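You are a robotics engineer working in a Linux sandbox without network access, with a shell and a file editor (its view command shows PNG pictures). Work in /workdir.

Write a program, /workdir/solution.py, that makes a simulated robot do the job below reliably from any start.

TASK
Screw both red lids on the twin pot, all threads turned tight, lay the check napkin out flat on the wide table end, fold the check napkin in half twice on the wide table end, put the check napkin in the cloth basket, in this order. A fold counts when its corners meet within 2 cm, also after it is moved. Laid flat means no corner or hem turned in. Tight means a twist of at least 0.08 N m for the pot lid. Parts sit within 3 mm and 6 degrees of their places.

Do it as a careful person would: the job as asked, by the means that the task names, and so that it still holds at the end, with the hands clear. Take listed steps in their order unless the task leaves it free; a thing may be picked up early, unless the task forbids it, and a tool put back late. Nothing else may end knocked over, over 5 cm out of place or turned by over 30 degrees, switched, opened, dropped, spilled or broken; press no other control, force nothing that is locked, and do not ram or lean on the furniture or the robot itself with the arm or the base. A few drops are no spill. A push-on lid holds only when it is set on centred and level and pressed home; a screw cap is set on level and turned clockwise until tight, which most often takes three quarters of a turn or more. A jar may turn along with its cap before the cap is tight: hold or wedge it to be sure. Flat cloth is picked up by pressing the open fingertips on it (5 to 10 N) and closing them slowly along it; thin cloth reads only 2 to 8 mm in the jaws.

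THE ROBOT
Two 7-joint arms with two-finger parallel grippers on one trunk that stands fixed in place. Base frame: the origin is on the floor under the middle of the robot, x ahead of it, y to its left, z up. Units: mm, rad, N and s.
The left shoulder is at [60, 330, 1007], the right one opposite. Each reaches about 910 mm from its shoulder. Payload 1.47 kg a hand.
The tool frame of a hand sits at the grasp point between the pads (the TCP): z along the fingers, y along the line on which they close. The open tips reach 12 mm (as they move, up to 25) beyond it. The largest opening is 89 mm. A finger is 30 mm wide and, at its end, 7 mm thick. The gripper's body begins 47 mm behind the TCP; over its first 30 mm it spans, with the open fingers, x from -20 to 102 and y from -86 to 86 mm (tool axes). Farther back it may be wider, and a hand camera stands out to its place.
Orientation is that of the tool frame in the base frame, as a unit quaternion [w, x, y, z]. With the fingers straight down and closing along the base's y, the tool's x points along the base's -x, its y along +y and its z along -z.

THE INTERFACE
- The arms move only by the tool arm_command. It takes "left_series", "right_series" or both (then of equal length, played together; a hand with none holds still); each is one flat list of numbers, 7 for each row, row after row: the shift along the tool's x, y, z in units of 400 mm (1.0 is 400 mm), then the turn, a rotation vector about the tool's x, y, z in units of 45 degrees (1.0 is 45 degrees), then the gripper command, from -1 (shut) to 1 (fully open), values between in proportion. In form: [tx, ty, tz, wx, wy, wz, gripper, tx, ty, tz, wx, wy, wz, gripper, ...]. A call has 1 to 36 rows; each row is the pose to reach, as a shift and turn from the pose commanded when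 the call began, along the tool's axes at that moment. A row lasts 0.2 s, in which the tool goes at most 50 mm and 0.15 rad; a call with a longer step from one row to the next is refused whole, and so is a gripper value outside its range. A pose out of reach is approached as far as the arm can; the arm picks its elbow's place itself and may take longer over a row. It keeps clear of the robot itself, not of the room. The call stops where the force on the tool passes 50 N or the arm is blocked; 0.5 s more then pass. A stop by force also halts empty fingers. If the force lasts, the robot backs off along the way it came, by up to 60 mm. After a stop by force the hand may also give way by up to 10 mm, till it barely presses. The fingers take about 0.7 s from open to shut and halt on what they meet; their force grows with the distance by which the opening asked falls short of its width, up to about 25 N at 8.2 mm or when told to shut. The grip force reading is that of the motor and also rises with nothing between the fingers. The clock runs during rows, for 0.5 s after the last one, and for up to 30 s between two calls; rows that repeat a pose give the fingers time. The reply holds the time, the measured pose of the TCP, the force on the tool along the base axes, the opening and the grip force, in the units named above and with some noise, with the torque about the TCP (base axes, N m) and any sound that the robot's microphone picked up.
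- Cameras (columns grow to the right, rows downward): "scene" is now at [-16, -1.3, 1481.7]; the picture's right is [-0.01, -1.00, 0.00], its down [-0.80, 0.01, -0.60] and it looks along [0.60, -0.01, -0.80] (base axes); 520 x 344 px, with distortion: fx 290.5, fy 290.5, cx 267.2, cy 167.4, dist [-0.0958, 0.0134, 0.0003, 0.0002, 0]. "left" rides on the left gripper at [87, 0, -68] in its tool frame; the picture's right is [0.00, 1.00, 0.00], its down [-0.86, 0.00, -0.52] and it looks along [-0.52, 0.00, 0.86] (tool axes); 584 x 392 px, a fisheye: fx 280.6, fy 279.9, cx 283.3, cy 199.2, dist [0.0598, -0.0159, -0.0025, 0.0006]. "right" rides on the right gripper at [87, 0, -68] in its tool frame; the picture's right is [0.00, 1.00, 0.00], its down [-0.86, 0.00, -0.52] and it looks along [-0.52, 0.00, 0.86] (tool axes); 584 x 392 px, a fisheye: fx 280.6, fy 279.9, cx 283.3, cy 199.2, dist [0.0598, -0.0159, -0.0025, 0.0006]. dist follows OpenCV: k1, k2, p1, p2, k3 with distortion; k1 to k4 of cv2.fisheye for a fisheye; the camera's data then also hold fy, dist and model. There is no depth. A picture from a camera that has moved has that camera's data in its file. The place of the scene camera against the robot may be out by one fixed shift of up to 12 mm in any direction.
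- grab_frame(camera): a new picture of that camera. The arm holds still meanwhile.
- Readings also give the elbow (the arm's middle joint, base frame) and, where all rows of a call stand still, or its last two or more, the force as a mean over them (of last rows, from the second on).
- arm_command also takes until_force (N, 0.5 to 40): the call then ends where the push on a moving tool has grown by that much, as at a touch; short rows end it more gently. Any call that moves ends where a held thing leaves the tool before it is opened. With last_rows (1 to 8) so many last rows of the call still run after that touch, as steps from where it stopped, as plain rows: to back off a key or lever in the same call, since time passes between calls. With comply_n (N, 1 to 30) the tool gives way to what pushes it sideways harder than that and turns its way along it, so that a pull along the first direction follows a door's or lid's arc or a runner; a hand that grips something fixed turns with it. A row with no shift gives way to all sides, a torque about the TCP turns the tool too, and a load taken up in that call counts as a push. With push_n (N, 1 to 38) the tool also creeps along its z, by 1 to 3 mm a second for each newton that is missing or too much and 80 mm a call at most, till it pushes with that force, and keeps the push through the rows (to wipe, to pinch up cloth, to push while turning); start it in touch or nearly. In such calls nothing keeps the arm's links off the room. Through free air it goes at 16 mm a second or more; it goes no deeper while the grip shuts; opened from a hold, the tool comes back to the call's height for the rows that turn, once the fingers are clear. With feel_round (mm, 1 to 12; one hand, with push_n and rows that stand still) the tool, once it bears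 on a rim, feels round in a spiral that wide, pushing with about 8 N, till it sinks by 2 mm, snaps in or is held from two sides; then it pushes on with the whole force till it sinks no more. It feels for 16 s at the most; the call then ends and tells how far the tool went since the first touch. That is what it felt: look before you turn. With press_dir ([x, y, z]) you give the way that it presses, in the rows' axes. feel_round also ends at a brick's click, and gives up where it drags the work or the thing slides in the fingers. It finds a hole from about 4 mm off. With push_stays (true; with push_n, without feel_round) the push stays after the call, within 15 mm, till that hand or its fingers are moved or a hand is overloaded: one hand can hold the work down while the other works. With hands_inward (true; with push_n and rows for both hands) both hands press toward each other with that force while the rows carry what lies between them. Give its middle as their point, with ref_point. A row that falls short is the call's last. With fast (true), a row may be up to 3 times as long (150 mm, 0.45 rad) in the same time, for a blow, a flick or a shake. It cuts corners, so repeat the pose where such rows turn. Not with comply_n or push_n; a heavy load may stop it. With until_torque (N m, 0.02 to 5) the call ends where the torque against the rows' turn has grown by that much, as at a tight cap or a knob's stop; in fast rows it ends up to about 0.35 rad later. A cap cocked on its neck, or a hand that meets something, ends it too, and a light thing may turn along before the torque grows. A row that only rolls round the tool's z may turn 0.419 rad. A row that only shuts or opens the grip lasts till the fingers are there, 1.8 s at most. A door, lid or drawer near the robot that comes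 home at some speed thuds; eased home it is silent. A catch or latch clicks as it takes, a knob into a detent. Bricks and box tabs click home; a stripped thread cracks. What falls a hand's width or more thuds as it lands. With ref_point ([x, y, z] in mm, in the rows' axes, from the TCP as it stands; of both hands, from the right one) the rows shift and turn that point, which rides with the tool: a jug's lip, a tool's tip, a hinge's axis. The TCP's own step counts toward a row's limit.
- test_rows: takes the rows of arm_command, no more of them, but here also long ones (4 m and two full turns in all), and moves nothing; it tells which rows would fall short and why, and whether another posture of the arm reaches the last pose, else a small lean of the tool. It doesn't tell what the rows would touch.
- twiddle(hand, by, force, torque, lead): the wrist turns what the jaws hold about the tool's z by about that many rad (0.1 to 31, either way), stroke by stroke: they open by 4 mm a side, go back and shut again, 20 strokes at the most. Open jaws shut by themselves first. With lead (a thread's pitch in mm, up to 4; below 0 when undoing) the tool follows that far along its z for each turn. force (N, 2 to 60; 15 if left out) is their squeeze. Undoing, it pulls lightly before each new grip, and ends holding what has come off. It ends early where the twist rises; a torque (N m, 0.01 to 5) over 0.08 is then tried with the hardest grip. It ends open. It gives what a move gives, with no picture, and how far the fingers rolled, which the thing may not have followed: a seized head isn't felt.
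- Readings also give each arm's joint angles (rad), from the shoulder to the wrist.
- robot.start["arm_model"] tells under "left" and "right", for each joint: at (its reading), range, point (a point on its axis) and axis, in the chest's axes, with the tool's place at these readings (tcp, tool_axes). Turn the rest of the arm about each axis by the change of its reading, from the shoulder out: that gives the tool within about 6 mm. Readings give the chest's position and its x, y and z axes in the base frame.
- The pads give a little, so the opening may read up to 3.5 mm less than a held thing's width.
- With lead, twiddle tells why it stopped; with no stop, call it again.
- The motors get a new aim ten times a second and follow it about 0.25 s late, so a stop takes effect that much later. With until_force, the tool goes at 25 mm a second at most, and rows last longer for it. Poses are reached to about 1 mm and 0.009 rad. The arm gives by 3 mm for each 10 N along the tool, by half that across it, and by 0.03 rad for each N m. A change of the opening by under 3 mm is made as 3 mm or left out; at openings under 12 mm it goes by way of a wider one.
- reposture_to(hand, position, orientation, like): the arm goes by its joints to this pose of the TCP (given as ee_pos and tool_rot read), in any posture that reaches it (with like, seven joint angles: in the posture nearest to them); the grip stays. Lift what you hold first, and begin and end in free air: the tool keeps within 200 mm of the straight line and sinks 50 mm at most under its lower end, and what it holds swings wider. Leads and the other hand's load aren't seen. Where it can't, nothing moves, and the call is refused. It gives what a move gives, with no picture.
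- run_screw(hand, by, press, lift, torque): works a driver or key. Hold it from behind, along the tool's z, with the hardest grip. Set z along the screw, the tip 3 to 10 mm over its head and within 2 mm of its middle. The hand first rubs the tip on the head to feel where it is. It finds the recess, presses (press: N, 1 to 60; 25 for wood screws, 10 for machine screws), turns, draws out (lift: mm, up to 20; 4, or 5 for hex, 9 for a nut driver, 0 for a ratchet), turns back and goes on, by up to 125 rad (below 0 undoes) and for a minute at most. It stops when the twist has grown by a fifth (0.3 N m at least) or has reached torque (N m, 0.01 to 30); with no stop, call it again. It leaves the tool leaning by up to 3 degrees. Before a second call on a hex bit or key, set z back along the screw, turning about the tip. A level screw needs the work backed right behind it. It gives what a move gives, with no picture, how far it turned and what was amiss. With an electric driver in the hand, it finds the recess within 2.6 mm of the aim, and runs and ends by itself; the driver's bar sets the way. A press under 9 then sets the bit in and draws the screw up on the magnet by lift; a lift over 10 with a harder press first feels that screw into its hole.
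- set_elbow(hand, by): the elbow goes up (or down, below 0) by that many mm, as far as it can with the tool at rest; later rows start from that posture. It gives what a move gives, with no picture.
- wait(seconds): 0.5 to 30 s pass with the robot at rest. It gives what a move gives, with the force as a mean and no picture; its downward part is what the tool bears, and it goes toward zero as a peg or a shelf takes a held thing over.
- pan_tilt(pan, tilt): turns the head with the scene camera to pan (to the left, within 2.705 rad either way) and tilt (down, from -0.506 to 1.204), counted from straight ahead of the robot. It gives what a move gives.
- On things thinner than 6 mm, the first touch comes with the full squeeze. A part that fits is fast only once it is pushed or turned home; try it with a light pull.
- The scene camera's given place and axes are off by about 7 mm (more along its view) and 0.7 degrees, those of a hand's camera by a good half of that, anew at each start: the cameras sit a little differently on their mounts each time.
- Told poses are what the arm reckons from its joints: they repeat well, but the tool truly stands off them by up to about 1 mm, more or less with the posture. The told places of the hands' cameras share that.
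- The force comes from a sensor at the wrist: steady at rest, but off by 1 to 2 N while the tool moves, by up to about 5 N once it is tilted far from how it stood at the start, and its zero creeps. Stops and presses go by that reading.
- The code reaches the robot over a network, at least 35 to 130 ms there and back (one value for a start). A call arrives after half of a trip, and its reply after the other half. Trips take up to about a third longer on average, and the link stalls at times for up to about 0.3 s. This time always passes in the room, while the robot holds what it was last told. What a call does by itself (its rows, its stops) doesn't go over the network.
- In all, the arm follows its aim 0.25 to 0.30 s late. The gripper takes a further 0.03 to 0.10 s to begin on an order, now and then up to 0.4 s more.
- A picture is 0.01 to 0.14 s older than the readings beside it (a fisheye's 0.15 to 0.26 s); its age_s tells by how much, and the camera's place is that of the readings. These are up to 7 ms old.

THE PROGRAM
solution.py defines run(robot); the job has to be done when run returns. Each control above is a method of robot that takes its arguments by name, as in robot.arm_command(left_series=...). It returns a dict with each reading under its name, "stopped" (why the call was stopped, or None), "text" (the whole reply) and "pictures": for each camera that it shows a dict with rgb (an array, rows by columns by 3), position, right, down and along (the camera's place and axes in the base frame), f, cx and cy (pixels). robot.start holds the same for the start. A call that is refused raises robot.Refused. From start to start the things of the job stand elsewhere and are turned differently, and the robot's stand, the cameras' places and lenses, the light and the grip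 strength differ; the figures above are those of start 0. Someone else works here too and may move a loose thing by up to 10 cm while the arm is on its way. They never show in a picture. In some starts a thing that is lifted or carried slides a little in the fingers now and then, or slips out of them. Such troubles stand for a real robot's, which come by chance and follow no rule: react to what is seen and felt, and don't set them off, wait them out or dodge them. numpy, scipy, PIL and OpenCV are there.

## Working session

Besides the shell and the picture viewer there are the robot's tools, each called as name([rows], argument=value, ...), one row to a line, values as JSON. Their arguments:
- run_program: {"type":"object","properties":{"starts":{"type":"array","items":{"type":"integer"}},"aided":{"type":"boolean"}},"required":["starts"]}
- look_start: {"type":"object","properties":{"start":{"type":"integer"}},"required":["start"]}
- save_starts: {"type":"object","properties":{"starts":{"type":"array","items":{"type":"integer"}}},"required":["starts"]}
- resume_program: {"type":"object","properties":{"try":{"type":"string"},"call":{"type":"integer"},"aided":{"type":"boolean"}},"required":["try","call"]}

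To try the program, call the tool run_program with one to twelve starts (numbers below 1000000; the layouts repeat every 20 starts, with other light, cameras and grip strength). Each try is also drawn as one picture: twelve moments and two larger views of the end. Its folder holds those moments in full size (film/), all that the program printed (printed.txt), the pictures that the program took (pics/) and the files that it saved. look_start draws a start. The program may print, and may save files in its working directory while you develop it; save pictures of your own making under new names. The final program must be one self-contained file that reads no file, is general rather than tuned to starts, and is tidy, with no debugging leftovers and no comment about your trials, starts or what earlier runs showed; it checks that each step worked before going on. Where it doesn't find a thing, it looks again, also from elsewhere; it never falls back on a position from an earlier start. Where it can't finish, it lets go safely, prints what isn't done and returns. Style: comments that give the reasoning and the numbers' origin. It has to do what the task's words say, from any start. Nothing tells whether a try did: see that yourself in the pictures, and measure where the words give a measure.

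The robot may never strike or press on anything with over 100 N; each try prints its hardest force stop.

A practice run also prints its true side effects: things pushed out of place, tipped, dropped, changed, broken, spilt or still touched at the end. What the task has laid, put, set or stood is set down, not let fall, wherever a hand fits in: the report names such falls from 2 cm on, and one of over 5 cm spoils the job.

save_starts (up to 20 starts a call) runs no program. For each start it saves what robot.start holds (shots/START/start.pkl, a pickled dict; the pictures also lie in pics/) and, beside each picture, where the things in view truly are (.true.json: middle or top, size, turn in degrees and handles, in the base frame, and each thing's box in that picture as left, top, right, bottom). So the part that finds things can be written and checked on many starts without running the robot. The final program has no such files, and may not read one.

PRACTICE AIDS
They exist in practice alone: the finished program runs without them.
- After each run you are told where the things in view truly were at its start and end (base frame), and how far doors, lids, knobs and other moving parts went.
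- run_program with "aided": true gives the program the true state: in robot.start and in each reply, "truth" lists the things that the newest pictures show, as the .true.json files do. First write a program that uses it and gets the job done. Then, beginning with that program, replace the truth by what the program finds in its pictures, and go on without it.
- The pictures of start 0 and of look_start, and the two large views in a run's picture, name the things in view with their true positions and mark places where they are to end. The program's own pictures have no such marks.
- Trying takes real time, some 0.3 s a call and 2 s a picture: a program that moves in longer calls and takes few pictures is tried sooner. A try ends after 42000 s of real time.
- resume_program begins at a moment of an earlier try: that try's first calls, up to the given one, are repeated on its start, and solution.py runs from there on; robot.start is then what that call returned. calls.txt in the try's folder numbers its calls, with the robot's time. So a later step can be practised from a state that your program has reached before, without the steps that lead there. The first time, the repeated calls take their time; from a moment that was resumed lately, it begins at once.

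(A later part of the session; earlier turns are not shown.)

```bash
cd /workdir; cat src/50_napvision.py src/80_basket.py src/90_main.py src/35_survey.py
```

```text
# ---------------------------------------------------------------- seeing the napkin

PINCH = 32.0    # opening before a pinch: it gathers a pleat half as high


class Napkin:
    """The napkin's outline as one view shows it."""

    def __init__(self, view, centre, half, z=TABLE_Z + 2):
        self.plan = Plan(view, centre, half, z)
        self.mask = cloth_mask(self.plan)
        self.area = self.plan.area(self.mask)
        if self.area < 50 * 50:
            raise Setback("the napkin is not in view")
        contour = max(cv2.findContours(self.mask.astype(np.uint8), cv2.RETR_EXTERNAL, cv2.CHAIN_APPROX_NONE)[0], key=len)
        self.outline = self.plan.xy[contour[:, 0, 1], contour[:, 0, 0]]
        self.middle = self.plan.xy[self.mask].mean(0)

    def extreme(self, direction):
        return self.outline[(self.outline @ direction).argmax()]

    def tips(self):
        """The outline's pointed places, sharpest first: a free corner has a quarter of cloth round it."""
        share = self.plan.at(self.plan.mean(self.mask | ~self.plan.seen, np.ones_like(self.mask), 7), self.outline)
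        found = []
        for index in np.argsort(share):
            if (not found or share[index] < 0.42) and all(distance(self.outline[index], other) > 45 for other in found):
                found.append(self.outline[index])
        return found

    def corners(self):
        """Where the outline's four straight sides meet: near left, near right, far right, far left."""
        box = cv2.boxPoints(cv2.minAreaRect(self.outline.astype(np.float32))).astype(float)
        box = box[np.argsort([-bearing(corner - box.mean(0)) % 360 for corner in box])][[2, 1, 0, 3]]
        lines = []
        for start, end, opposite in zip(box, np.roll(box, -1, 0), np.roll(box, -2, 0)):
            along = (self.outline - start) @ (end - start) / distance(start, end) ** 2
            inward = (self.outline - end) @ (opposite - end) / distance(opposite, end) ** 2
            side = self.outline[(np.abs(along - 0.5) < 0.42) & (inward < 0.4)]
            if len(side) < 20:
                return box
            line = cv2.fitLine(side.astype(np.float32), cv2.DIST_HUBER, 1.0, 0.01, 0.01).ravel()
            lines.append([*across(line[:2]), across(line[:2]) @ line[2:]])
        pairs = np.stack([np.roll(lines, 1, 0), lines], 1)
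        return np.linalg.solve(pairs[..., :2], pairs[..., 2:])[..., 0]

    def wave(self, place, direction):
        """The checks' swing along that direction round that place; its phase tells where white lies."""
        plan = self.plan
        # A window of about one check's radius tells directions some 10 degrees apart.
        cloth = plan.shrunk(self.mask & plan.seen, 4)
        swing = np.exp(-((plan.xy - place) ** 2).sum(-1) / (2 * 24 ** 2)) * cloth * (plan.blueness - plan.mean(plan.blueness, cloth, 12))
        return (swing * np.exp(2j * np.pi * (plan.xy - place) @ direction / CHECK)).sum()

    def stripes(self, place, direction):
        """How strongly the checks round that place repeat along and across that direction."""
        return sum(abs(self.wave(place, way)) ** 2 for way in (direction, across(direction)))

    def to_middle(self, place, along):
        """How far along from a place within 6 mm of it the uppermost layer's middle line runs."""
        white = np.angle(self.wave(place, along)) / (2 * np.pi) * CHECK
        return min(white + np.array([MIDDLE_OFF_WHITE, -MIDDLE_OFF_WHITE]), key=abs)

    def corner_gaps(self):
        """How far the cloth stays from each of its corners."""
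        return np.linalg.norm(self.outline - self.corners()[:, None], axis=2).min(1)

    def bluntness(self, corner):
        """The outline's width 3 mm in from its end at that corner; blur makes it 10 for a sharp one."""
        outward = unit(np.sign(corner - self.middle))
        reach = self.outline @ outward
        return np.ptp(self.outline[reach > reach.max() - 3] @ across(outward))

    def pinch_near(self, layout, hand, goal, closings, yaw=None, margin=2):
        """The pinch nearest to goal, along one of these directions, with both fingertips wholly on cloth."""
        places = goal + np.moveaxis(np.mgrid[-70:71:2, -70:71:2], 0, -1).reshape(-1, 2)
        places = places[np.argsort(np.linalg.norm(places - goal, axis=1))]
        cloth, options = self.plan.shrunk(self.mask, margin), []
        for closing in closings:
            pads = np.array([side * (PINCH / 2 + depth) * closing + width * across(closing) for side in (1, -1)
                             for depth in (0, FINGER_THICKNESS) for width in np.linspace(-0.5, 0.5, 5) * FINGER_WIDTH])
            fits = places[self.plan.at(cloth, places[:, None] + pads).min(1) > 0.5]
            for place in np.concatenate([fits[:20], fits[20::25]]):
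                with suppress(Setback):
                    pose = pinch_pose(layout, hand, place, closing, yaw=yaw)
                    # A leaning finger holds with its corner only: 3 degrees count as a millimetre.
                    options.append((distance(place, goal) + np.hypot(*pose.lean) / 3, pose))
                    break
        if not options:
            raise Setback("no place to pinch the napkin")
        return min(options, key=lambda option: option[0])[1]


def side_lengths(corners):
    """Of the near, right, far and left side."""
    return np.linalg.norm(corners - np.roll(corners, -1, 0), axis=1)


def lowest_corner(views, place, toward):
    """Where the sight lines to the lowest yellow of the napkin that hangs over that place meet.

    Also returns by how much they miss each other: two low corners may each be lowest in one view."""
    axes = wall_axes(toward)
    # From 215 mm up, the sight lines pass over the basket and all else that is tan.
    centre, sights = axes @ above(place, 335), []
    for view in views:
        plan = Plan(view.turned(axes), centre, (120, 200), centre[2])
        yellow = plan.opened(pale(plan) & (plan.blueness < -0.35) & (plan.redness > -0.05), 4)
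        points = plan.xy[yellow & best_patch(plan.closed(yellow, 22), yellow)]
        if len(points) < 200:
            return None, np.inf
        lowest = points[points[:, 0] < points[:, 0].min() + 5].mean(0)
        sights.append(unit(np.array([*lowest, centre[2]]) @ axes - view.place))
    apart = views[1].place - views[0].place
    lengths = np.linalg.lstsq(np.transpose([sights[0], -sights[1]]), apart, rcond=None)[0]
    ends = [view.place + length * sight for view, length, sight in zip(views, lengths, sights)]
    return np.mean(ends, 0), distance(*ends)


def pinch_pose(layout, hand, place, closing, opening=PINCH, yaw=None):
    """The hand on the table at that place, turned near that yaw or else with its camera to the left.

    Both fingertips must touch, so the hand may lean only about the line on which they close."""
    turn = arm_bearing(hand, place)
    outward = across(closing) * np.sign(across(closing) @ heading(turn))
    first = jaw_yaw(closing, 225 + turn if yaw is None else yaw)
    for yaw in (first, first - 180, first + 180):
        for lean in range(0, 46, 2):
            pose = Pose(above(place, FINGER_WIDTH / 2 * np.sin(np.radians(lean))), yaw, lean * outward, opening)
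            if within_reach(hand, pose):
                if 10 < yaw - turn < 350 and layout.has_room(pose):
                    return pose
                break
    raise Setback("no room or reach for a pinch")


# ---------------------------------------------------------------- the basket

BASKET_WALL = 7.0    # from the outside of the basket's rim to the inside of its flared wall, half way up
NOSE = 24.0          # opening for the bite on a folded napkin's crest


def find_basket(body, layout):
    """The basket's middle and its long axis, pointing left, from its rim seen from above."""
    guess = layout.basket.mean(0)
    plan = Plan(body.look_at("left", above(guess, BASKET_HEIGHT), 330, lean=15), guess, (190, 250), TABLE_Z + BASKET_HEIGHT)
    tan = basket_cells(plan) & (plan.xy[..., 0] > layout.front - 10)
    tan = best_patch(plan.opened(ndimage.binary_fill_holes(tan), 40))
    if plan.area(tan) < 0.8 * BASKET_SIZE.prod():
        raise Setback("the basket is not in full view")
    box = cv2.boxPoints(cv2.minAreaRect(plan.xy[tan].astype(np.float32))).astype(float)
    axis = unit(max(box[1] - box[0], box[2] - box[1], key=np.linalg.norm))
    return box.mean(0), axis * np.sign(axis[1])


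def shove(body, hand, wall, by, height):
    """Push the wall at that place by so much along y, with two fingers side by side so that it turns square."""
    onward = np.sign(by) * LEFTWARD
    touching = wall - FINGER_WIDTH / 2 * onward
    touch_down(body, {hand: leaning(hand, Pose(above(touching - 25 * onward, height - 6), 270, opening=50))})
    pose = body.pose(hand)
    body.go(hand, replace(pose, tip=np.array([*touching + by * LEFTWARD, pose.tip[2]])), step=6)
    body.go(hand, *(leaning(hand, body.pose(hand).shifted([*-10 * onward, rise])) for rise in (0, 90)), step=25)


def make_room(body, layout):
    """Move the basket and the tray apart if the gap is too narrow for the napkin and the fingers at its hems.

    Each may end 50 mm out of place, and the pot may have crept 11 on its tray already."""
    lacking = LONG + 70 - layout.gap
    if lacking > 8:
        middle, _ = find_basket(body, layout)
        shove(body, "left", middle + (BASKET_SIZE[0] / 2 - BASKET_WALL) * LEFTWARD, min(lacking, 38), 16)
        body.park("left")
    if lacking > 38 + 8:
        edge = np.array([(layout.tray[:, 0].min() + layout.tray[:, 0].max()) / 2, layout.tray[:, 1].max()])
        shove(body, "right", edge, -min(lacking - 38, 28), 4)


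def take_crest(body, layout, corners):
    """Pinch the very nose of the second crest; a wider bite would draw the top layer along.

    The hand gives way to the hind finger as it closes. A bite that misses shifts nothing."""
    near_left, near_right, far_right, far_left = corners
    onward = unit(near_left + far_left - near_right - far_right)
    for past in (1, -3, -7):    # where the leading pad comes down, counted from the outline
        grip = pinch_pose(layout, "left", (near_left + far_left) / 2 + (past - NOSE / 2) * onward, onward, NOSE, yaw=180)
        touch_down(body, {"left": grip.shifted([0, 0, 4])})
        pose = body.pose("left")
        with suppress(Setback):
            body.go("left", pose, replace(pose.shifted([*-NOSE / 4 * onward, 0]), opening=0), rows=6, push_n=2)
            body.go("left", body.pose("left").shifted([*12 * onward, 14]), rows=3)
            check_held(body, "left")
            return body.pose("left")
        body.grip(["left"], NOSE)
    raise Setback("the folded napkin's crest can't be taken")


def put_in_basket(body, layout, corners):
    """Draw the folded napkin by its crest over the rim into the basket, and return the basket's middle.

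    Kept low, the layers lie on each other all the way; hanging free, they would slip apart."""
    middle, axis = find_basket(body, layout)
    grip = take_crest(body, layout, corners)
    # The path runs a little near the robot, which keeps the four loose corners off the far wall.
    wall = middle - (BASKET_SIZE[0] / 2 - 4) * axis + 8 * across(axis) - grip.tip[:2]
    carry(body, {"left": Pose(grip.tip, jaw_yaw(axis, 180))},
          [(wall + travel * axis, height, 0) for travel, height in ((-30, 50), (90, 50), (185, 30), (219, 12))],
          step=16, rest=2)
    body.grip(["left"], 20)
    body.go("left", leaning("left", body.pose("left").shifted([0, 0, 70]), AHEAD), step=15)
    return middle


# ---------------------------------------------------------------- the job

ROUNDS = 5
# The task allows 20 mm between the corners; the rest is for what the pictures don't tell.
STRIP_LIMIT, PACKET_LIMIT = 15.0, 16.0


def find_layout(body):
    """The table as the head sees it, else as a hand does. The head ends looking at the table."""
    layout = Layout()
    body.park(*SIDE)
    body.robot.pan_tilt(pan=0.0, tilt=0.92)
    for camera in ("scene", *SIDE):
        with suppress(Setback):
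            view = (View(body.picture(camera)) if camera == "scene"
                    else body.look_at(camera, above((600, 0), 0), 480, lean=24, alone=True))
            layout.survey(view, (620, 0), (380, 850))
            return layout
    raise Setback("the table with the tray and the basket is not in view")


def require(what, error, limit):
    if error > limit:
        raise Setback(f"{what} the corners lie some {error:.0f} mm apart")


def stow_napkin(body, layout, slack):
    """One round from spreading to the basket, with every result measured."""
    fold_lengthwise(body, layout, smooth(body, layout, spread(body, layout)))
    strip = measure(body, layout.spot(NEAR_HEM + SHORT / 4))
    require("after the first fold", strip_error(strip), STRIP_LIMIT + slack)
    fold_crosswise(body, layout, strip)
    packet = measure(body, layout.spot(NEAR_HEM + SHORT / 4, 70))
    require("after the second fold", packet_error(packet), PACKET_LIMIT + slack)
    packet = measure(body, put_in_basket(body, layout, packet), BASKET_FLOOR + 2)
    if min(depth_in(layout.basket, corner) for corner in packet) < -5:
        raise Setback("the napkin doesn't lie inside the basket")
    require("in the basket", packet_error(packet), PACKET_LIMIT + 3 + slack)


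def do_napkin(body, layout):
    overview(body, layout)
    make_room(body, layout)
    for done in range(ROUNDS):
        try:
            # Each round is a little less strict, since a near miss is likelier to count than not.
            return stow_napkin(body, layout, slack=1.5 * done)
        except Setback as setback:
            recover(body, layout, setback)
    raise Setback("no round came out right")


def run(robot):
    body, undone = Body(robot), ["screwing the lids on", "folding the napkin into the basket"]
    try:
        layout = find_layout(body)
        for step in (screw_lids, do_napkin):
            step(body, layout)
            undone.pop(0)
        print("done")
    except Setback as setback:
        print(f"not done: {'; '.join(undone)} ({setback})")
    with suppress(Setback):
        body.park(*SIDE)


# ---------------------------------------------------------------- seeing the table

def pale(plan):
    """Cells of the napkin's or the basket's colours: neither red, green, blue nor black."""
    return plan.seen & (np.abs(plan.redness - 0.07) < 0.3) & (plan.blueness < 0.12) & (plan.rgb[..., 1] > 28)


def cloth_mask(plan):
    """The cells that show the napkin; none if it isn't in view."""
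    light = pale(plan)
    inner = plan.shrunk(light, 3)
    # The checks swing the blueness by 0.05 to 0.2 (root mean square), the basket's weave by under 0.02.
    swing = plan.mean(plan.blueness, inner, 2) - plan.mean(plan.blueness, inner, 10)
    yellow = inner & (plan.blueness < -0.45) & (swing < -0.04) & (plan.mean(swing ** 2, inner, 10) > 0.06 ** 2)
    if plan.area(yellow) < 300:
        return np.zeros_like(light)
    # The napkin's white and yellow share one tint, and the basket's is 0.09 redder. The blurred
    # border with the table is redder too, so it is taken back in afterward.
    tint = plan.redness + 0.16 * plan.blueness
    own = light & (plan.mean(tint, light, 1.5) < np.median(tint[yellow]) + 0.045)
    # No part of the napkin is farther than a check and a half from yellow, unlike floor and robot.
    own = plan.opened(own & plan.grown(yellow, 22), 5)
    return ndimage.binary_fill_holes(best_patch(plan.closed(light & plan.grown(own, 3), 4), yellow))


def footprint(plan, mask, height):
    """The outline on the table of an upright thing that high, from its silhouette in a plan."""
    low = cv2.convexHull(plan.xy[mask].astype(np.float32))[:, 0]
    high = plan.view.onto(np.column_stack([low, np.full(len(low), plan.z)]), plan.z + height)
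    _, shared = cv2.intersectConvexConvex(low, high.astype(np.float32))
    return (low if shared is None else shared[:, 0]).astype(float)


def basket_cells(plan):
    return pale(plan) & (plan.blueness < -0.22) & ~plan.grown(cloth_mask(plan), 6)


def tray_cells(plan, within):
    green = plan.opened(within & plan.seen & (plan.redness < -0.3) & (plan.blueness < -0.1), 4)
    return green & best_patch(plan.closed(green, 90))    # the pot, 72 wide, splits the tray in two


def depth_in(outline, place):
    """How far inside an outline a place lies; negative outside."""
    return cv2.pointPolygonTest(np.float32(outline), tuple(map(float, place)), True)


class Layout:
    """What stands where on the table: the tray toward the right hand, the basket toward the left."""

    def __init__(self):
        self.front = None                  # x of the table's front edge
        self.tray = self.basket = None     # footprints
        self.pot = []                      # the middles of its necks

    def survey(self, view, centre, half):
        plan = Plan(view, centre, half, TABLE_Z, 2.0)
        wood = plan.opened(plan.seen & (plan.redness > 0.6), 12)
        if plan.area(wood) < 200 * 200:
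            raise Setback("the table is not in view")
        # The lower third of the columns' first wood: fingers or cloth hide the edge in some of them.
        front = float(np.percentile(plan.xy[wood.argmax(0), 0, 0][wood.any(0)], 35))
        top = plan.inside(plan.xy[wood]) & (np.abs(plan.xy[..., 0] - front - TABLE_DEPTH / 2) < TABLE_DEPTH / 2 + 15)
        green = tray_cells(plan, top)
        tan = best_patch(plan.opened(top & basket_cells(plan), 24))
        if plan.area(green) < 70 * 70 or plan.area(tan) < 100 * 100:
            raise Setback("the tray or the basket is not in view")
        self.front = front
        self.tray, self.basket = footprint(plan, green, TRAY_HEIGHT), footprint(plan, tan, BASKET_HEIGHT)

    @property
    def gap(self):
        return self.basket[:, 1].min() - self.tray[:, 1].max()

    def spot(self, behind, aside=0.0):
        """The place that far behind the front edge and to the left of the gap's middle."""
        return np.array([self.front + behind, self.tray[:, 1].max() + self.gap / 2 + aside])

    def has_room(self, pose):
        """Whether a hand can come down there: on the table, off the walls of tray and basket, off the pot."""
        def shadow(xs, splay, heights):
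            points = [(x, side * (pose.opening / 2 + splay), -z) for x in xs for side in (1, -1) for z in heights]
            return cv2.convexHull(np.float32(pose.tip + pose.rotation.apply(points))[:, :2].copy())[:, 0]

        def off_walls(outline, splay, height):
            fingers = shadow((-20, 20), splay, (0, height))
            return (not cv2.intersectConvexConvex(fingers, np.float32(outline))[0]
                    or all(depth_in(outline, point) > 8 for point in fingers))

        # The fingers' backs splay out as they rise. The knuckles and the camera begin 72 mm up,
        # a little lower than the pot's lids.
        return (shadow((-15, 15), 9, [0])[:, 0].min() > self.front - 4
                and off_walls(self.tray, 15, TRAY_HEIGHT) and off_walls(self.basket, 33, BASKET_HEIGHT)
                and all(depth_in(shadow((-22, 104), 44, [72]), neck) < -LID_RADIUS - 5 for neck in self.pot))
```

```bash
cd /workdir; cat dev/hook.py dev/full.py dev/build.sh dev/rb.sh dev/top.sh dev/step.sh dev/ql.sh dev/f2.py dev/q14.py dev/q7.py
```

```text
# ======== DEV HOOK (not part of the final program)
import pickle, time as _time
np.set_printoptions(suppress=True, linewidth=220, precision=1)
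_LOG=[]; _N=[0]; _T0=_time.time()
def log(*a):
    if not _LOG: _LOG.append(open('log.txt','w'))
    _print(*a,file=_LOG[0],flush=True)
_print=print
def print(*a): _print(*a); log('PRINT',*a)
def truth(b,name): return [t for t in b.readings.get('truth') or [] if t['name']==name]
def tline(b):
    if not b.readings.get('truth'): return ''
    if getattr(b,'stage','lids')=='lids':
        return ' | '+' '.join(f"{t['name'][-3:]}{[int(v) for v in t['centre']]}{t['yaw']:.0f}/{t['tilt']}".replace(' ','') for t in b.readings['truth'] if 'pot' in t['name'] and 'tray' not in t['name'])
    t=truth(b,'check napkin')
    return f" | {np.array(t[0]['own_corners']).astype(int).tolist()} top{t[0]['top_z']:.0f} o{t[0]['lies_open']}".replace(', ',',') if t else ''
_send=Body.send
def send(b,series,options):
    r=_send(b,series,options); _N[0]+=1; s=f"#{_N[0]} t={b.readings['clock']:.1f} "
    for h in series:
        p=b.pose(h); g=series[h][-1]
        s+=f"{h[0].upper()}{np.round(p.tip-[0,0,720],1).tolist() if p.tip[2]<735 else np.round(p.tip-[0,0,720]).astype(int).tolist()} y{p.yaw:.0f} l{np.round(p.lean).astype(int).tolist()} e{distance(p.tip,g.tip):.1f} op{b.opening(h)} F{b.force(h).tolist()} tz{b.twist(h)} j={np.round(b.readings[h+'_joint angles'],1).tolist()} ".replace(', ',',')
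    snd=[l for l in b.readings['text'].split('\n') if 'sound' in l or 'heard' in l or 'short' in l]
    log(s,options or '',('ASKED' if 'asked' in r else r[:200]) if r else '',snd or '',tline(b).strip()); return r
Body.send=send
_pic=Body.picture
def picture(b,camera):
    r=b.robot.grab_frame(camera=camera); _N[0]+=1
    if 'truth' in r: b.readings['truth']=r['truth']
    p=r['pictures'][camera]
    pickle.dump({'pic':p,'readings':{k:v for k,v in b.readings.items() if k not in('pictures','arm_model')},'mount':b.mount,'camera':camera},open(f'v{_N[0]:03d}_{camera}.pkl','wb'))
    log(f'#{_N[0]} pic',camera); return p
Body.picture=picture
_init=Body.__init__
def init(b,robot):
    _init(b,robot)
    if not hasattr(robot,'_w'):
        robot._w=1; f=robot.reposture_to
        def g(**k):
            _N[0]+=1; h=k['hand']
            try: r=f(**k)
            except robot.Refused as e: log(f'#{_N[0]} reposture REFUSED',e); raise
            log(f'#{_N[0]} t={r["clock"]:.1f} reposture',h,b.readings[h+'_joint angles'],r[h+'_joint angles'],r['stopped'] or ''); return r
        robot.reposture_to=g
    for h in SIDE:
        if b.readings[h+'_finger_force']>8: b.asked[h]=0 if b.opening(h)<20 else 45
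Body.__init__=init

def start(robot):
    b=Body(robot); b.stage='nap'; L=Layout()
    if robot.start['clock']<0.1:
        b.park('left','right'); robot.pan_tilt(pan=0,tilt=0.92); _N[0]+=1
        L.survey(View(b.picture('scene')),(620,0),(380,850))
        for p in truth(b,'twin pot'): L.pot=[np.array(p['centre'][:2])+s*41*heading(p['yaw']) for s in (1,-1)]
    else:
        key=robot.start['clock']; STATE=min(STATES,key=lambda s:distance(s['key'],key)); b.n=STATE['n']; log('STATE',b.n)
        L.front,L.tray,L.basket,*pot=map(np.array,STATE['L']); L.pot=list(pot[0]) if pot else []
        b.mount={h:np.array(m) for h,m in STATE['mount'].items()}; b.mount_fit={h:1 for h in SIDE}
    return b,L
def keep(b,L): pickle.dump({'L':(L.front,L.tray.round(1).tolist(),L.basket.round(1).tolist(),np.round(L.pot,1).tolist()),'mount':{h:m.tolist() for h,m in b.mount.items()}},open('state.pkl','wb'))
def report(n):
    c=n.corners(); log('SEEN',c.round().astype(int).tolist(),'sides',side_lengths(c).round().astype(int).tolist(),'gaps',n.corner_gaps().round().astype(int).tolist(),'area',round(n.area/LONG/SHORT,3),'skew',round(skew(c)))
_ov=overview
def overview(b,L):
    n=_ov(b,L); keep(b,L); log('gap',round(L.gap),L.spot(0).round()); report(n); return n
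def _named(f):
    def g(*a,**k):
        log('>>',f.__name__); return f(*a,**k)
    return g
for _k in 'swap_to_flap catch_lowest take_long_hem take_near_hem lay_back draw_out put_down fold_lengthwise fold_crosswise put_in_basket make_room iron smooth take_crest'.split(): globals()[_k]=_named(globals()[_k])
def spreadof(b):
    t=truth(b,'check napkin')
    if t:
        c=np.array(t[0]['own_corners']); return np.linalg.norm(c[:,None]-c,axis=2).round(1)[np.triu_indices(4,1)].tolist()
_le=lid_edge
def lid_edge(v,p):
    r=_le(v,p); log('edge',round(r,1)); return r
_hi=home_in
def home_in(*a):
    r=_hi(*a); log('home',np.round(r,1)); return r
_hang=hang
def hang(b,*a):
    r=_hang(b,*a); t=truth(b,'check napkin'); s=''
    if t:
        c=np.array(t[0]['own_corners'])
        for h in SIDE:
            d=np.linalg.norm(c-b.pose(h).tip,axis=1); s+=f' {h[0]}:c{d.argmin()}@{d.min():.0f}'
    log('HANG',round(r),s); return r
_pn=Napkin.pinch_near
def _pn2(n,L,hand,goal,*a,**k):
    r=_pn(n,L,hand,goal,*a,**k); log('GOAL',hand,np.round(goal).astype(int).tolist(),'->',np.round(r.tip[:2]).astype(int).tolist(),round(r.yaw)); return r
Napkin.pinch_near=_pn2
_lc=lowest_corner
def lowest_corner(*a):
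    r=_lc(*a); log('LOWEST',None if r[0] is None else np.round(r[0]).astype(int).tolist(),np.round(r[1])); return r
_uh=upper_half
def upper_half(f,o):
    r=_uh(f,o); log('UPPER',r,round(np.log(f.stripes(o,heading(-62))/f.stripes(o,heading(62))),1)); return r
_ho=hangs_open
def hangs_open(b):
    r=_ho(b); log('OPEN',r); return r
def cs(b): return np.array(truth(b,'check napkin')[0]['own_corners']) if truth(b,'check napkin') else None
_ms=measure; _L=[]
def measure(b,near,*a):
    r=_ms(b,near,*a)
    t=truth(b,'check napkin')
    log('MEAS',r.round().astype(int).tolist(),side_lengths(r).astype(float).round(1).tolist(),'strip',round(strip_error(r),1),'packet',round(packet_error(r),1))
    if t: log('TRUE',np.array(t[0]['own_corners']).astype(int).tolist(),spreadof(b),'top',t[0]['top_z'],t[0]['lies_open'])
    return r
_dn=do_napkin
def do_napkin(b,L):
    b.stage='nap'; log('NAPKIN t',b.readings['clock'],round(_time.time()-_T0)); return _dn(b,L)
_tv=two_views
def two_views(b,near,height,*a):
    r=_tv(b,near,height,*a)
    if height==410:
        c=mean_corners(r); own=cs(b); s=''
        if own is not None:
            o=np.array([own[np.linalg.norm(own[:,:2]-p,axis=1).argmin()] for p in c]); off=np.median(o[:,:2]-c,0)
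            s=' '.join(f"c{np.linalg.norm(own[:,:2]-c[k],axis=1).argmin()}:in{(o[k,:2]-off-c[k])@unit(np.sign(c.mean(0)-c[k])):.0f}z{o[k,2]-720:.0f}" for k in range(4))+f' off{off.round()} tskew {skew(o[:,:2]):.0f}'
        log('FLAT blunt',[int(r[k//2].bluntness(c[k])) for k in range(4)],'skew',round(skew(c)),side_lengths(c).round().astype(int).tolist(),s)
    return r
_pc=plan_crosswise
def plan_crosswise(*a):
    g,s=_pc(*a); log('PLAN',{h:np.round(p.lean).tolist() for h,p in g.items()},round(s)); return g,s
_tm=Napkin.to_middle
def _tm2(n,p,a):
    r=_tm(n,p,a); log('MIDDLE',np.round(p).tolist(),round(r,1)); return r
Napkin.to_middle=_tm2
ROUNDS=2; STRIP_LIMIT,PACKET_LIMIT=18,24
_run=run
def run(robot):
    f=robot.pan_tilt
    def g(**k): _N[0]+=1; return f(**k)
    robot.pan_tilt=g
    _run(robot); print('real',round(_time.time()-_T0))
#!/bin/bash
cd /workdir; cat src/*.py "$@" > solution.py; python3 -m py_compile solution.py && rm -rf __pycache__
#!/bin/bash
# rb.sh 'RUN:CALL RUN:CALL' dev/x.py : build for resumes of those runs (state picked by the clock)
cd /workdir; python3 - "$1" > /tmp/state.py <<'P'
import pickle,glob,sys,numpy as np
S=[]
for a in sys.argv[1].split():
    r,c=a.split(':'); r='runs/'+r; s=pickle.load(open(r+'/state.pkl','rb'))
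    t=[float(l.split()[1]) for l in open(r+'/calls.txt') if l.split()[0]==c][0]
    S.append({'n':int(r.split('start')[1]),'key':t,'L':(float(s['L'][0]),*[np.round(x,1).tolist() for x in s['L'][1:]]),'mount':{h:np.array(m).tolist() for h,m in s['mount'].items()}})
print('STATES='+repr(S))
print([(s['n'],s['key']) for s in S],file=sys.stderr)
P
shift; dev/build.sh dev/hook.py /tmp/state.py "$@"
#!/bin/bash
# top.sh RUN: step outline
awk '/^#/{n=$1} /^>>/{printf "%s%s ",$2,n} /^HANG/{printf "[%s %s %s] ",$2,$3,$4} /^FLAT|^PLAN/{s=$0; gsub(/, /,",",s); printf "\n  %s ",s} /^OPEN/{printf "%s ",$2} /^PRINT/{printf "\n   !! %s %s\n",n,substr($0,7,90)} /^SEEN/{match($0,/sides.*/); s=substr($0,RSTART+6); gsub(/, /,",",s); printf "\n  {%s} ",s} /^MEAS/{match($0,/\]\] .*/); s=substr($0,RSTART+3); gsub(/, /,",",s); printf "\n  M %s ",s} /^TRUE/{s=substr($0,6); gsub(/, /,",",s); sub(/ \[[0-9.,]*\] top/," top",s); printf "T %s ",s}' /workdir/runs/$1/log.txt | sed -E 's/(\.[0-9])[0-9]{6,}/\1/g; s/ strip [0-9]{3}\.[0-9]//; s/ packet [0-9]{3}\.[0-9]//; s/take_long_hem/LONG/g; s/catch_lowest/catch/g; s/swap_to_flap/swap/g; s/take_near_hem/NEAR/g; s/lay_back#[0-9]*//g'; echo
#!/bin/bash
# step.sh RUN STEP NTH LINES : log lines of the NTH occurrence of a step (joints and forces dropped unless J=1)
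awk -v s="$2" -v k="${3:-1}" '$1==">>"&&$2==s{n++} n>=k&&/^#/{print}' /workdir/runs/$1/log.txt | grep -v " pic \|reposture" | head -${4:-8} | sed 's/ tz[-0-9.]*//g; s/ t=[0-9.]*//; s/{[^}]*}//; s/ top[0-9]*//; s/ l\[0,0\]//g; s/ e[0-5]\.[0-9]//g' | { [ -n "$F" ] && cat || sed 's/ F\[[^]]*\]//g'; } | { [ -n "$J" ] && cat || sed 's/ j=\[[^]]*\]//g'; } | sed 's/  */ /g' | awk '{ i=index($0,"|"); if(i){ t=substr($0,i); if(t==last) $0=substr($0,1,i-1); last=t }; print }' | cut -c1-260
#!/bin/bash
grep "^#.*t=\|^END" /workdir/runs/$1*/log.txt | tail -n +${2:-3} | sed -E 's/ j=\[[^]]*\]//g; s/ tz[-0-9.]*//g; s/ y[0-9]+ l\[[^]]*\] e[0-9.]*//g; s/\{[^}]*\}//; s/ F\[[-0-9.]*,[-0-9.]*,/ F[/g; s/ t=[0-9.]*//; s/ o0[.0-9]*//; s/  +/ /g' | cut -c1-200
import sys,re,glob,numpy as np
for f in sorted(glob.glob(f'/workdir/runs/{sys.argv[1]}*/log.txt')):
    L=open(f).read().split('\n')
    for i,l in enumerate(L):
        if l.startswith('>> fold_crosswise'):
            M=[x for x in L[i:i+22] if x.startswith('#') and ' t=' in x]
            k=[j for j,x in enumerate(M) if 'push_n' in x]
            if not k: print(f.split('/')[-2],'no pinch'); continue
            k=k[0]
            def C(x): return np.array(eval(re.search(r'\| (\[\[.*\]\])',x)[1]))
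            def P(x): return {h:np.array(eval(p)) for h,p in re.findall(r'([LR])(\[[-\d.,]*\]) y',x)}
            c0=C(M[k-1]); p0=P(M[k-1]); p1=P(M[k]); far=max(p0,key=lambda h:p0[h][0]); near='L' if far=='R' else 'R'
            ops=lambda x:'/'.join(re.findall(r' op([\d.]+)',x))
            lo,up=(c0[:2],c0[2:]) if c0[1,2]<=c0[2,2] or 1 else (c0[2:],c0[:2])
            nxt=[x for x in L[i:i+30] if x.startswith('TRUE') or x.startswith('PRINT')][0]
            err=max(eval(re.search(r'\]\] (\[.*?\])',nxt)[1])) if nxt.startswith('TRUE') else nxt[6:40]
            h=C(M[k+2]); g=C(M[k])-c0
            print(f.split('/')[-2][-7:],far,'in(01,23)',(np.array([c0[:2,0].mean(),c0[2:,0].mean()])-p0[far][0]+12).round(1),'mid',(np.array([c0[:2,1].mean(),c0[2:,1].mean()])-p0[far][1]).round(1),'slide',(p1[far]-p0[far])[:2].round(1),'gath',g[:,1].tolist(),'op',ops(M[k]),ops(M[k+1]),ops(M[k+2]),'hangdx',int(h[2:,0].mean()-h[:2,0].mean()),'dz',int(h[2:,2].mean()-h[:2,2].mean()),'err',err)
MEASURED={67:[[506, 242], [509, -173], [646, -173], [644, 249]],76:[[361, 345], [354, -70], [491, -73], [499, 347]]}
def run(robot):
    b,L=start(robot)
    try:
        c=np.array(MEASURED[b.n],float); nl,nr,fr,fl=c
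        along=unit(nl+fl-nr-fr); hems=(fl+fr)/2; crest=(nl+nr)/2; out=-across(along)
        far,near='left','right'
        grips={h:Pose(above(p,15*np.sin(np.radians(l))),jaw_yaw(along,180)+t,l*out,op) for h,p,t,l,op in ((far,hems+(12-IN)*out,0,LEAN,OP),(near,crest+(NIN+12)*out,180,NLEAN,NOP))}
        if b.n==67: grips={h:replace(p,tip=np.array([p.tip[0],34.2,p.tip[2]])) for h,p in grips.items()}
        b.move({h:[leaning(h,p.shifted([0,150*SIDE[h],130]))] for h,p in grips.items()})
        touch_down(b,grips)
        def here(h,k): return replace(b.pose(h),opening=grips[h].opening*k)
        def jaws(ks,**how): b.move({h:[here(h,k) for k in ks] for h in SIDE},**how)
        def lift(z,**how): b.move({h:[b.pose(h).shifted([0,0,z])] for h in SIDE},**how)
        SHUT=list(np.linspace(1,0,8))
        exec(STEPS)
        raised=max(p.tip[2] for p in grips.values())-TABLE_Z
        b.move({h:[replace(p.shifted([0,0,222+(TILT if h==near else 0)]),opening=0)] for h,p in grips.items()},step=25,rest=3)
        o=cs(b); log('END sag',(o[2:].mean(0)-o[:2].mean(0)).round(1),'inner',(o[0]-o[1]).round(),'outer',(o[3]-o[2]).round())
    except Setback as e: print(e)
MEASURED={67:[[506, 242], [509, -173], [646, -173], [644, 249]],76:[[361, 345], [354, -70], [491, -73], [499, 347]]}
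def run(robot):
    b,L=start(robot)
    try:
        fold_crosswise(b,L,np.array(MEASURED[b.n],float))
        log('END',cs(b).tolist(),spreadof(b))
        packet=measure(b,L.spot(NEAR_HEM + SHORT / 4, 70))
        packet = measure(b, put_in_basket(b, L, packet), BASKET_FLOOR + 2)
    except Setback as e: print(e)
```

```bash
cd /workdir; ls runs | grep ^090; python3 dev/f2.py 090; for s in 86 93 96 81; do echo == $s; dev/top.sh 090_start$s; done
```

```text
090_start80
090_start81
090_start82
090_start83
090_start86
090_start87
090_start89
090_start91
090_start92
090_start93
090_start96
090_start99
start80 L in(01,23) [15.1 16.6] mid [ 0.  -5.5] slide [ 6.7 -0.9] gath [-17, 12, 12, -16] op 4.0/3.6 3.6/3.2 3.6/3.2 hangdx 2 dz 6 err 9.9
start81 R in(01,23) [16.1 18.6] mid [-5.3 -1.8] slide [9.5 1.4] gath [-11, 18, 18, -14] op 3.1/1.9 2.9/1.9 2.9/1.9 hangdx 8 dz 9 err napkin: the arm fell short
start81 R in(01,23) [15.1 16.1] mid [4.2 0.2] slide [6.9 1.6] gath [-16, 13, 18, -17] op 1.9/2.9 1.9/2.9 1.9/2.4 hangdx 90 dz 23 err 118.4
start82 L in(01,23) [15.4 15.9] mid [ 1.7 -2.3] slide [ 4.5 -1.4] gath [-18, 10, 13, -17] op 1.9/4.3 1.9/3.2 1.9/3.2 hangdx 101 dz 21 err 118.0
start83 L in(01,23) [14.7 16.2] mid [3.2 0.2] slide [ 7.9 -0.7] gath [-18, 11, 13, -18] op 1.9/3.1 1.9/2.9 1.9/2.9 hangdx 10 dz 8 err 21.2
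start86 L in(01,23) [13.6 14.6] mid [7.  1.5] slide [ 7.4 -1.6] gath [-21, 10, 13, -20] op 2.0/2.3 2.0/2.3 2.0/2.3 hangdx 51 dz 22 err 64.8
start86 L in(01,23) [16.7 17.2] mid [4.5 1. ] slide [ 7.5 -3. ] gath [-19, 12, 13, -20] op 2.3/5.6 2.3/2.3 2.3/2.3 hangdx 5 dz 6 err 10.3
start87 L in(01,23) [18.2 19.2] mid [3.1 0.1] slide [ 8. -3.] gath [-19, 11, 12, -19] op 4.0/3.6 2.9/3.6 2.9/3.6 hangdx 2 dz 2 err 9.7
start89 L in(01,23) [15.6 16.6] mid [ 2.6 -0.9] slide [ 7.5 -3.8] gath [-12, 9, 10, -19] op 2.0/3.1 2.0/2.7 2.0/2.7 hangdx 68 dz 22 err 102.8
start89 L in(01,23) [12.7 14.7] mid [ 5.4 -0.6] slide [ 7.6 -4.3] gath [-21, 10, 10, -21] op 2.0/4.4 2.0/3.7 2.0/3.7 hangdx 94 dz 21 err 124.3
start92 L in(01,23) [12.6 13.1] mid [ 5. -3.] slide [ 5.9 -2.9] gath [-20, 11, 11, -19] op 3.6/3.1 2.9/3.1 2.9/3.1 hangdx 2 dz 8 err 11.7
start93 L in(01,23) [16. 17.] mid [-0.7 -0.7] slide [ 4.9 -3.5] gath [-20, 12, 13, -20] op 2.3/4.2 2.3/2.3 2.3/2.3 hangdx 1 dz 2 err 10.4
start93 L in(01,23) [18.2 16.2] mid [-0.6 -4.6] slide [ 5.2 -4.1] gath [-16, 20, 18, -13] op 8.0/4.2 1.9/2.3 1.9/2.3 hangdx -68 dz -22 err 94.8
start96 L in(01,23) [16.9 16.9] mid [-0.7 -4.7] slide [ 5.8 -1.1] gath [-17, 14, 14, -18] op 4.0/3.6 4.0/3.1 4.0/3.1 hangdx 0 dz 9 err 14.5
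start96 L in(01,23) [17.8 17.8] mid [ 4.8 -1.2] slide [ 4.9 -2.3] gath [-21, 13, 13, -22] op 2.9/2.9 2.9/2.4 2.9/2.4 hangdx 3 dz 7 err 14.3
start99 L in(01,23) [15.7 10.7] mid [ 0.7 -8.3] slide [ 6.2 -1.9] gath [-18, 15, 14, -16] op 3.4/3.4 2.7/3.0 2.7/3.0 hangdx -6 dz 0 err 20.5
== 86

  {[166,152,217,193] gaps [7,1,17,38] area 0.307 skew -41} make_room#66 
  {[166,152,220,193] gaps [7,1,19,39] area 0.308 skew -37} LONG#68 catch#74 [457 l:c0@24 r:c2@23] swap#85 [323 l:c0@24 r:c1@45] True  
  {[406,217,360,207] gaps [12,0,11,10] area 0.711 skew 68} draw_out#104 
  {[410,274,383,279] gaps [7,1,6,24] area 0.974 skew 44} NEAR#110 [371 l:c0@26 r:c1@22]  
  {[405,217,414,222] gaps [0,0,5,12] area 0.802 skew 13} draw_out#122 
  {[407,275,416,275] gaps [3,2,4,10] area 1.014 skew 7} smooth#128 
  FLAT blunt [11,12,9,24] skew 7 [407,274,416,276] c0:in1z4 c1:in2z3 c2:in0z1 c3:in9z1 off[-2.  0.] tskew 16 iron#132 iron#137 
  FLAT blunt [12,11,11,14] skew 6 [412,273,417,275] c0:in2z3 c1:in1z3 c2:in-1z1 c3:in2z1 off[-2.  0.] tskew 7 fold_lengthwise#146 
  M [414.8,138.6,420.7,139.3] strip 1.6 T [[590,146,722],[594,-268,721],[595,-274,721],[591,141,723]] top 728.0 0.52 fold_crosswise#161 
  PLAN {'left': [15.0,-0.0],'right': [22.0,-0.0]} -136 
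  M [199.7,158.8,228.3,148.9] strip 46.4 packet 44.8 T [[539,-102,727],[537,-103,727],[596,-77,721],[576,-61,724]] top 744.0 0.28 
   !! #180 napkin: after the second fold the corners lie some 45 mm apart
put_down#180 
  {[200,163,228,148] gaps [3,18,1,21] area 0.294 skew -77} LONG#185 catch#191 [465 l:c0@46 r:c2@29] swap#207 [369 l:c0@46 r:c1@20] True  
  {[392,204,416,200] gaps [0,1,11,13] area 0.724 skew 12} draw_out#227 
  {[402,273,414,276] gaps [1,9,6,8] area 1.001 skew 17} smooth#233 
  FLAT blunt [9,25,11,28] skew 16 [402,272,414,275] c0:in1z6 c1:in6z1 c2:in-0z1 c3:in15z1 off[-3.  2.] tskew 38 iron#238 iron#243 
  FLAT blunt [9,14,10,14] skew 12 [413,270,416,274] c0:in2z5 c1:in4z1 c2:in-2z1 c3:in8z2 off[-4.  1.] tskew 25 iron#252 
  FLAT blunt [9,12,11,16] skew 10 [413,270,416,274] c0:in-0z5 c1:in3z1 c2:in-2z1 c3:in1z2 off[-3.  2.] tskew 17 iron#261 
  FLAT blunt [9,12,14,15] skew -2 [414,272,416,275] c0:in0z5 c1:in2z1 c2:in-4z1 c3:in3z2 off[-2.  2.] tskew 7 fold_lengthwise#270 
  M [420.1,137.7,420.6,137.0] strip 5.8 T [[600,159,722],[588,-255,721],[589,-258,721],[600,155,725]] top 731.0 0.52 fold_crosswise#285 
  PLAN {'left': [15.0,-1.0],'right': [22.0,-1.0]} -136 
  M [210.4,139.8,212.6,139.8] strip 4.6 packet 3.7 T [[604,-68,730],[606,-66,730],[608,-67,731],[608,-59,727]] top 735.0 0.26 put_in_basket#304 take_crest#306 
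   !! #306 napkin: no room or reach for a pinch
put_down#306 
   !! #309 not done: folding the napkin into the basket (no round came out right)

   !! #310 real 3394

== 93

  {[166,151,223,196] gaps [8,1,18,40] area 0.312 skew -41} make_room#65 
  {[166,151,224,195] gaps [8,1,19,40] area 0.311 skew -40} LONG#74 catch#80 [427 l:c0@35 r:c2@24] catch#92 [478 l:c0@34 r:c2@26] swap#108 [379 l:c0@28 r:c1@24] True  
  {[409,213,408,218] gaps [0,0,2,6] area 0.79 skew 22} draw_out#127 
  {[409,271,414,275] gaps [7,2,3,6] area 1.011 skew 15} smooth#133 
  FLAT blunt [14,11,12,25] skew 16 [409,272,415,274] c0:in3z1 c1:in2z6 c2:in-0z1 c3:in4z1 off[-2. -4.] tskew 19 iron#137 iron#142 
  FLAT blunt [11,10,14,16] skew 0 [418,276,417,278] c0:in5z1 c1:in1z6 c2:in-0z1 c3:in1z1 off[-1. -1.] tskew -2 fold_lengthwise#151 
  M [419.4,138.8,419.6,139.6] strip 6.2 T [[491,213,721],[491,-201,721],[491,-202,724],[493,214,721]] top 726.0 0.51 fold_crosswise#167 
  PLAN {'left': [15.0,-0.0],'right': [22.0,-0.0]} -69 
  M [213.0,141.0,214.6,139.5] strip 6.7 packet 8.1 T [[495,-2,721],[501,-4,721],[503,-2,724],[501,6,724]] top 735.0 0.26 put_in_basket#187 take_crest#189 
   !! #189 napkin: no room or reach for a pinch
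put_down#189 
  {[211,140,216,137] gaps [1,4,3,4] area 0.267 skew -3} LONG#194 catch#200 [485 l:c0@36 r:c2@19] swap#211 [383 l:c3@20 r:c2@19] True  
  {[406,208,408,213] gaps [0,0,1,5] area 0.77 skew -16} draw_out#231 
  {[412,273,414,274] gaps [3,4,2,3] area 1.013 skew -13} smooth#237 
  FLAT blunt [14,14,12,9] skew -14 [411,273,415,274] c3:in3z8 c2:in3z1 c1:in-2z1 c0:in-0z1 off[-1.  1.] tskew -12 iron#241 iron#246 
  FLAT blunt [14,14,11,11] skew -10 [416,272,415,274] c3:in3z7 c2:in3z1 c1:in-1z1 c0:in0z1 off[0. 1.] tskew -8 iron#256 
  FLAT blunt [12,14,14,11] skew -9 [416,273,415,274] c3:in2z7 c2:in2z1 c1:in-2z1 c0:in-0z1 off[-0.  0.] tskew -7 fold_lengthwise#265 
  M [416.8,137.0,422.4,137.7] strip 1.6 T [[490,202,726],[495,-214,722],[491,-217,721],[490,197,721]] top 730.0 0.51 fold_crosswise#281 
  PLAN {'left': [15.0,0.0],'right': [22.0,0.0]} -69 
  M [185.1,185.6,248.1,148.8] packet 99.3 T [[492,1,721],[488,-4,721],[422,-31,725],[400,-20,730]] top 750.0 0.3 
   !! #301 napkin: after the second fold the corners lie some 99 mm apart
put_down#301 
   !! #304 not done: folding the napkin into the basket (no round came out right)

   !! #305 real 3263

== 96

   !! #17 lids: the lid has slid in the fingers

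  {[166,149,215,195] gaps [7,1,14,39] area 0.306 skew -45} make_room#82 
  {[165,152,221,194] gaps [6,1,19,40] area 0.309 skew -40} LONG#84 catch#90 [424 l:c0@31 r:c2@22] catch#107 [492 l:c0@32 r:c2@34] swap#118 [402 l:c0@33 r:c1@24] True  
  {[408,216,413,213] gaps [0,0,7,7] area 0.79 skew 23} draw_out#137 
  {[413,275,413,273] gaps [5,2,3,6] area 1.019 skew 14} smooth#143 
  FLAT blunt [12,11,9,28] skew 13 [413,273,413,273] c0:in3z1 c1:in1z6 c2:in-0z3 c3:in5z1 off[-2. -1.] tskew 18 iron#148 iron#153 
  FLAT blunt [11,12,9,14] skew 4 [417,275,416,276] c0:in2z1 c1:in1z5 c2:in2z4 c3:in6z4 off[-0. -2.] tskew 8 fold_lengthwise#163 
  M [416.1,139.2,421.0,138.6] strip 1.8 T [[496,351,721],[490,-64,721],[490,-64,727],[496,343,726]] top 730.0 0.52 fold_crosswise#178 
  PLAN {'left': [15.0,-0.0],'right': [22.0,-0.0]} -55 
  M [210.7,140.1,211.6,139.7] strip 5.9 packet 2.5 T [[493,3,724],[493,2,725],[494,5,733],[495,16,728]] top 733.0 0.27 put_in_basket#198 
   !! #200 napkin: the basket is not in full view
put_down#200 
  {[211,142,213,138] gaps [1,3,4,3] area 0.268 skew 0} LONG#205 catch#211 [477 l:c0@22 r:c2@23] swap#227 [376 l:c0@22 r:c1@21] True  
  {[403,221,415,236] gaps [1,0,6,8] area 0.836 skew 22} draw_out#246 
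  {[405,274,416,270] gaps [2,1,5,6] area 1.005 skew 12} smooth#252 
  FLAT blunt [12,14,11,18] skew 11 [406,274,415,269] c0:in-3z1 c1:in2z1 c2:in-1z1 c3:in2z2 off[-3. -0.] tskew 20 iron#256 iron#261 
  FLAT blunt [14,12,12,16] skew 6 [416,273,418,272] c0:in-2z1 c1:in0z1 c2:in-1z1 c3:in2z3 off[-1.  1.] tskew 10 fold_lengthwise#272 
  M [416.8,138.0,421.4,139.7] strip 2.7 T [[500,353,721],[489,-62,721],[489,-67,721],[500,346,725]] top 730.0 0.52 fold_crosswise#287 
  PLAN {'left': [15.0,-0.0],'right': [22.0,-1.0]} -46 
  M [211.9,138.9,212.8,139.2] strip 5.3 packet 3.6 T [[495,7,724],[491,8,725],[498,12,727],[497,21,725]] top 736.0 0.26 put_in_basket#307 
   !! #309 napkin: the basket is not in full view
put_down#309 
   !! #312 not done: folding the napkin into the basket (no round came out right)

   !! #312 real 3417

== 81

  {[170,152,224,196] gaps [8,2,18,40] area 0.316 skew -43} make_room#82 
  {[169,153,223,196] gaps [8,2,18,40] area 0.315 skew -42} LONG#91 catch#97 [474 l:c0@33 r:c2@21] swap#108 [383 l:c0@28 r:c1@26] True  
  {[410,216,411,220] gaps [1,0,7,4] area 0.802 skew 25} draw_out#128 
  {[411,270,417,276] gaps [10,4,6,3] area 1.014 skew 20} smooth#134 
  FLAT blunt [15,12,12,15] skew 20 [412,272,417,275] c0:in7z1 c1:in-2z6 c2:in3z1 c3:in-0z1 off[-1. -1.] tskew 8 iron#138 iron#143 
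  FLAT blunt [15,11,14,18] skew 11 [416,271,418,276] c0:in6z1 c1:in-2z6 c2:in2z1 c3:in1z1 off[ 0. -1.] tskew 2 iron#152 
  FLAT blunt [14,11,12,12] skew -6 [418,270,417,275] c0:in4z1 c1:in-2z5 c2:in1z1 c3:in1z1 off[ 1. -1.] tskew -12 fold_lengthwise#161 
  M [417.9,136.8,423.0,141.4] strip 5.9 T [[698,117,721],[686,-297,721],[688,-293,724],[701,120,722]] top 730.0 0.51 fold_crosswise#176 
  PLAN {'right': [15.0,-1.0],'left': [29.0,-1.0]} -197 
   !! #184 napkin: the arm fell short
put_down#184 put_down#185 
  {[101,148,102,146] gaps [4,6,3,5] area 0.134 skew -6} LONG#191 catch#197 [420 l:c0@20 r:c2@66] catch#209 [491 l:c0@18 r:c2@37] swap#225 [371 l:c0@18 r:c1@21] True  
  {[386,223,419,210] gaps [1,0,11,10] area 0.775 skew 7} draw_out#245 
  {[402,275,414,272] gaps [2,1,6,4] area 1.005 skew 10} smooth#251 
  FLAT blunt [12,14,11,18] skew 11 [402,275,414,272] c0:in3z2 c1:in2z7 c2:in2z4 c3:in1z1 off[-2.  1.] tskew 9 iron#255 iron#260 
  FLAT blunt [15,12,12,15] skew 9 [411,272,419,273] c0:in1z1 c1:in-1z6 c2:in1z2 c3:in1z1 off[-1.  1.] tskew 8 iron#269 
  FLAT blunt [14,12,11,14] skew 9 [412,272,419,274] c0:in2z1 c1:in-1z6 c2:in1z3 c3:in1z1 off[-0.  0.] tskew 6 fold_lengthwise#278 
  M [416.4,138.3,423.9,139.1] strip 1.9 T [[694,118,721],[693,-294,721],[692,-299,725],[697,115,722]] top 728.0 0.51 fold_crosswise#293 
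  PLAN {'right': [15.0,-0.0],'left': [29.0,-0.0]} -197 
  M [215.6,222.2,249.8,174.6] T [[594,-130,735],[576,-165,722],[691,-137,721],[689,-130,721]] top 746.0 0.31 
   !! #312 napkin: after the second fold the corners lie some 141 mm apart
put_down#312 
   !! #315 not done: folding the napkin into the basket (no round came out right)

   !! #316 real 3465
```

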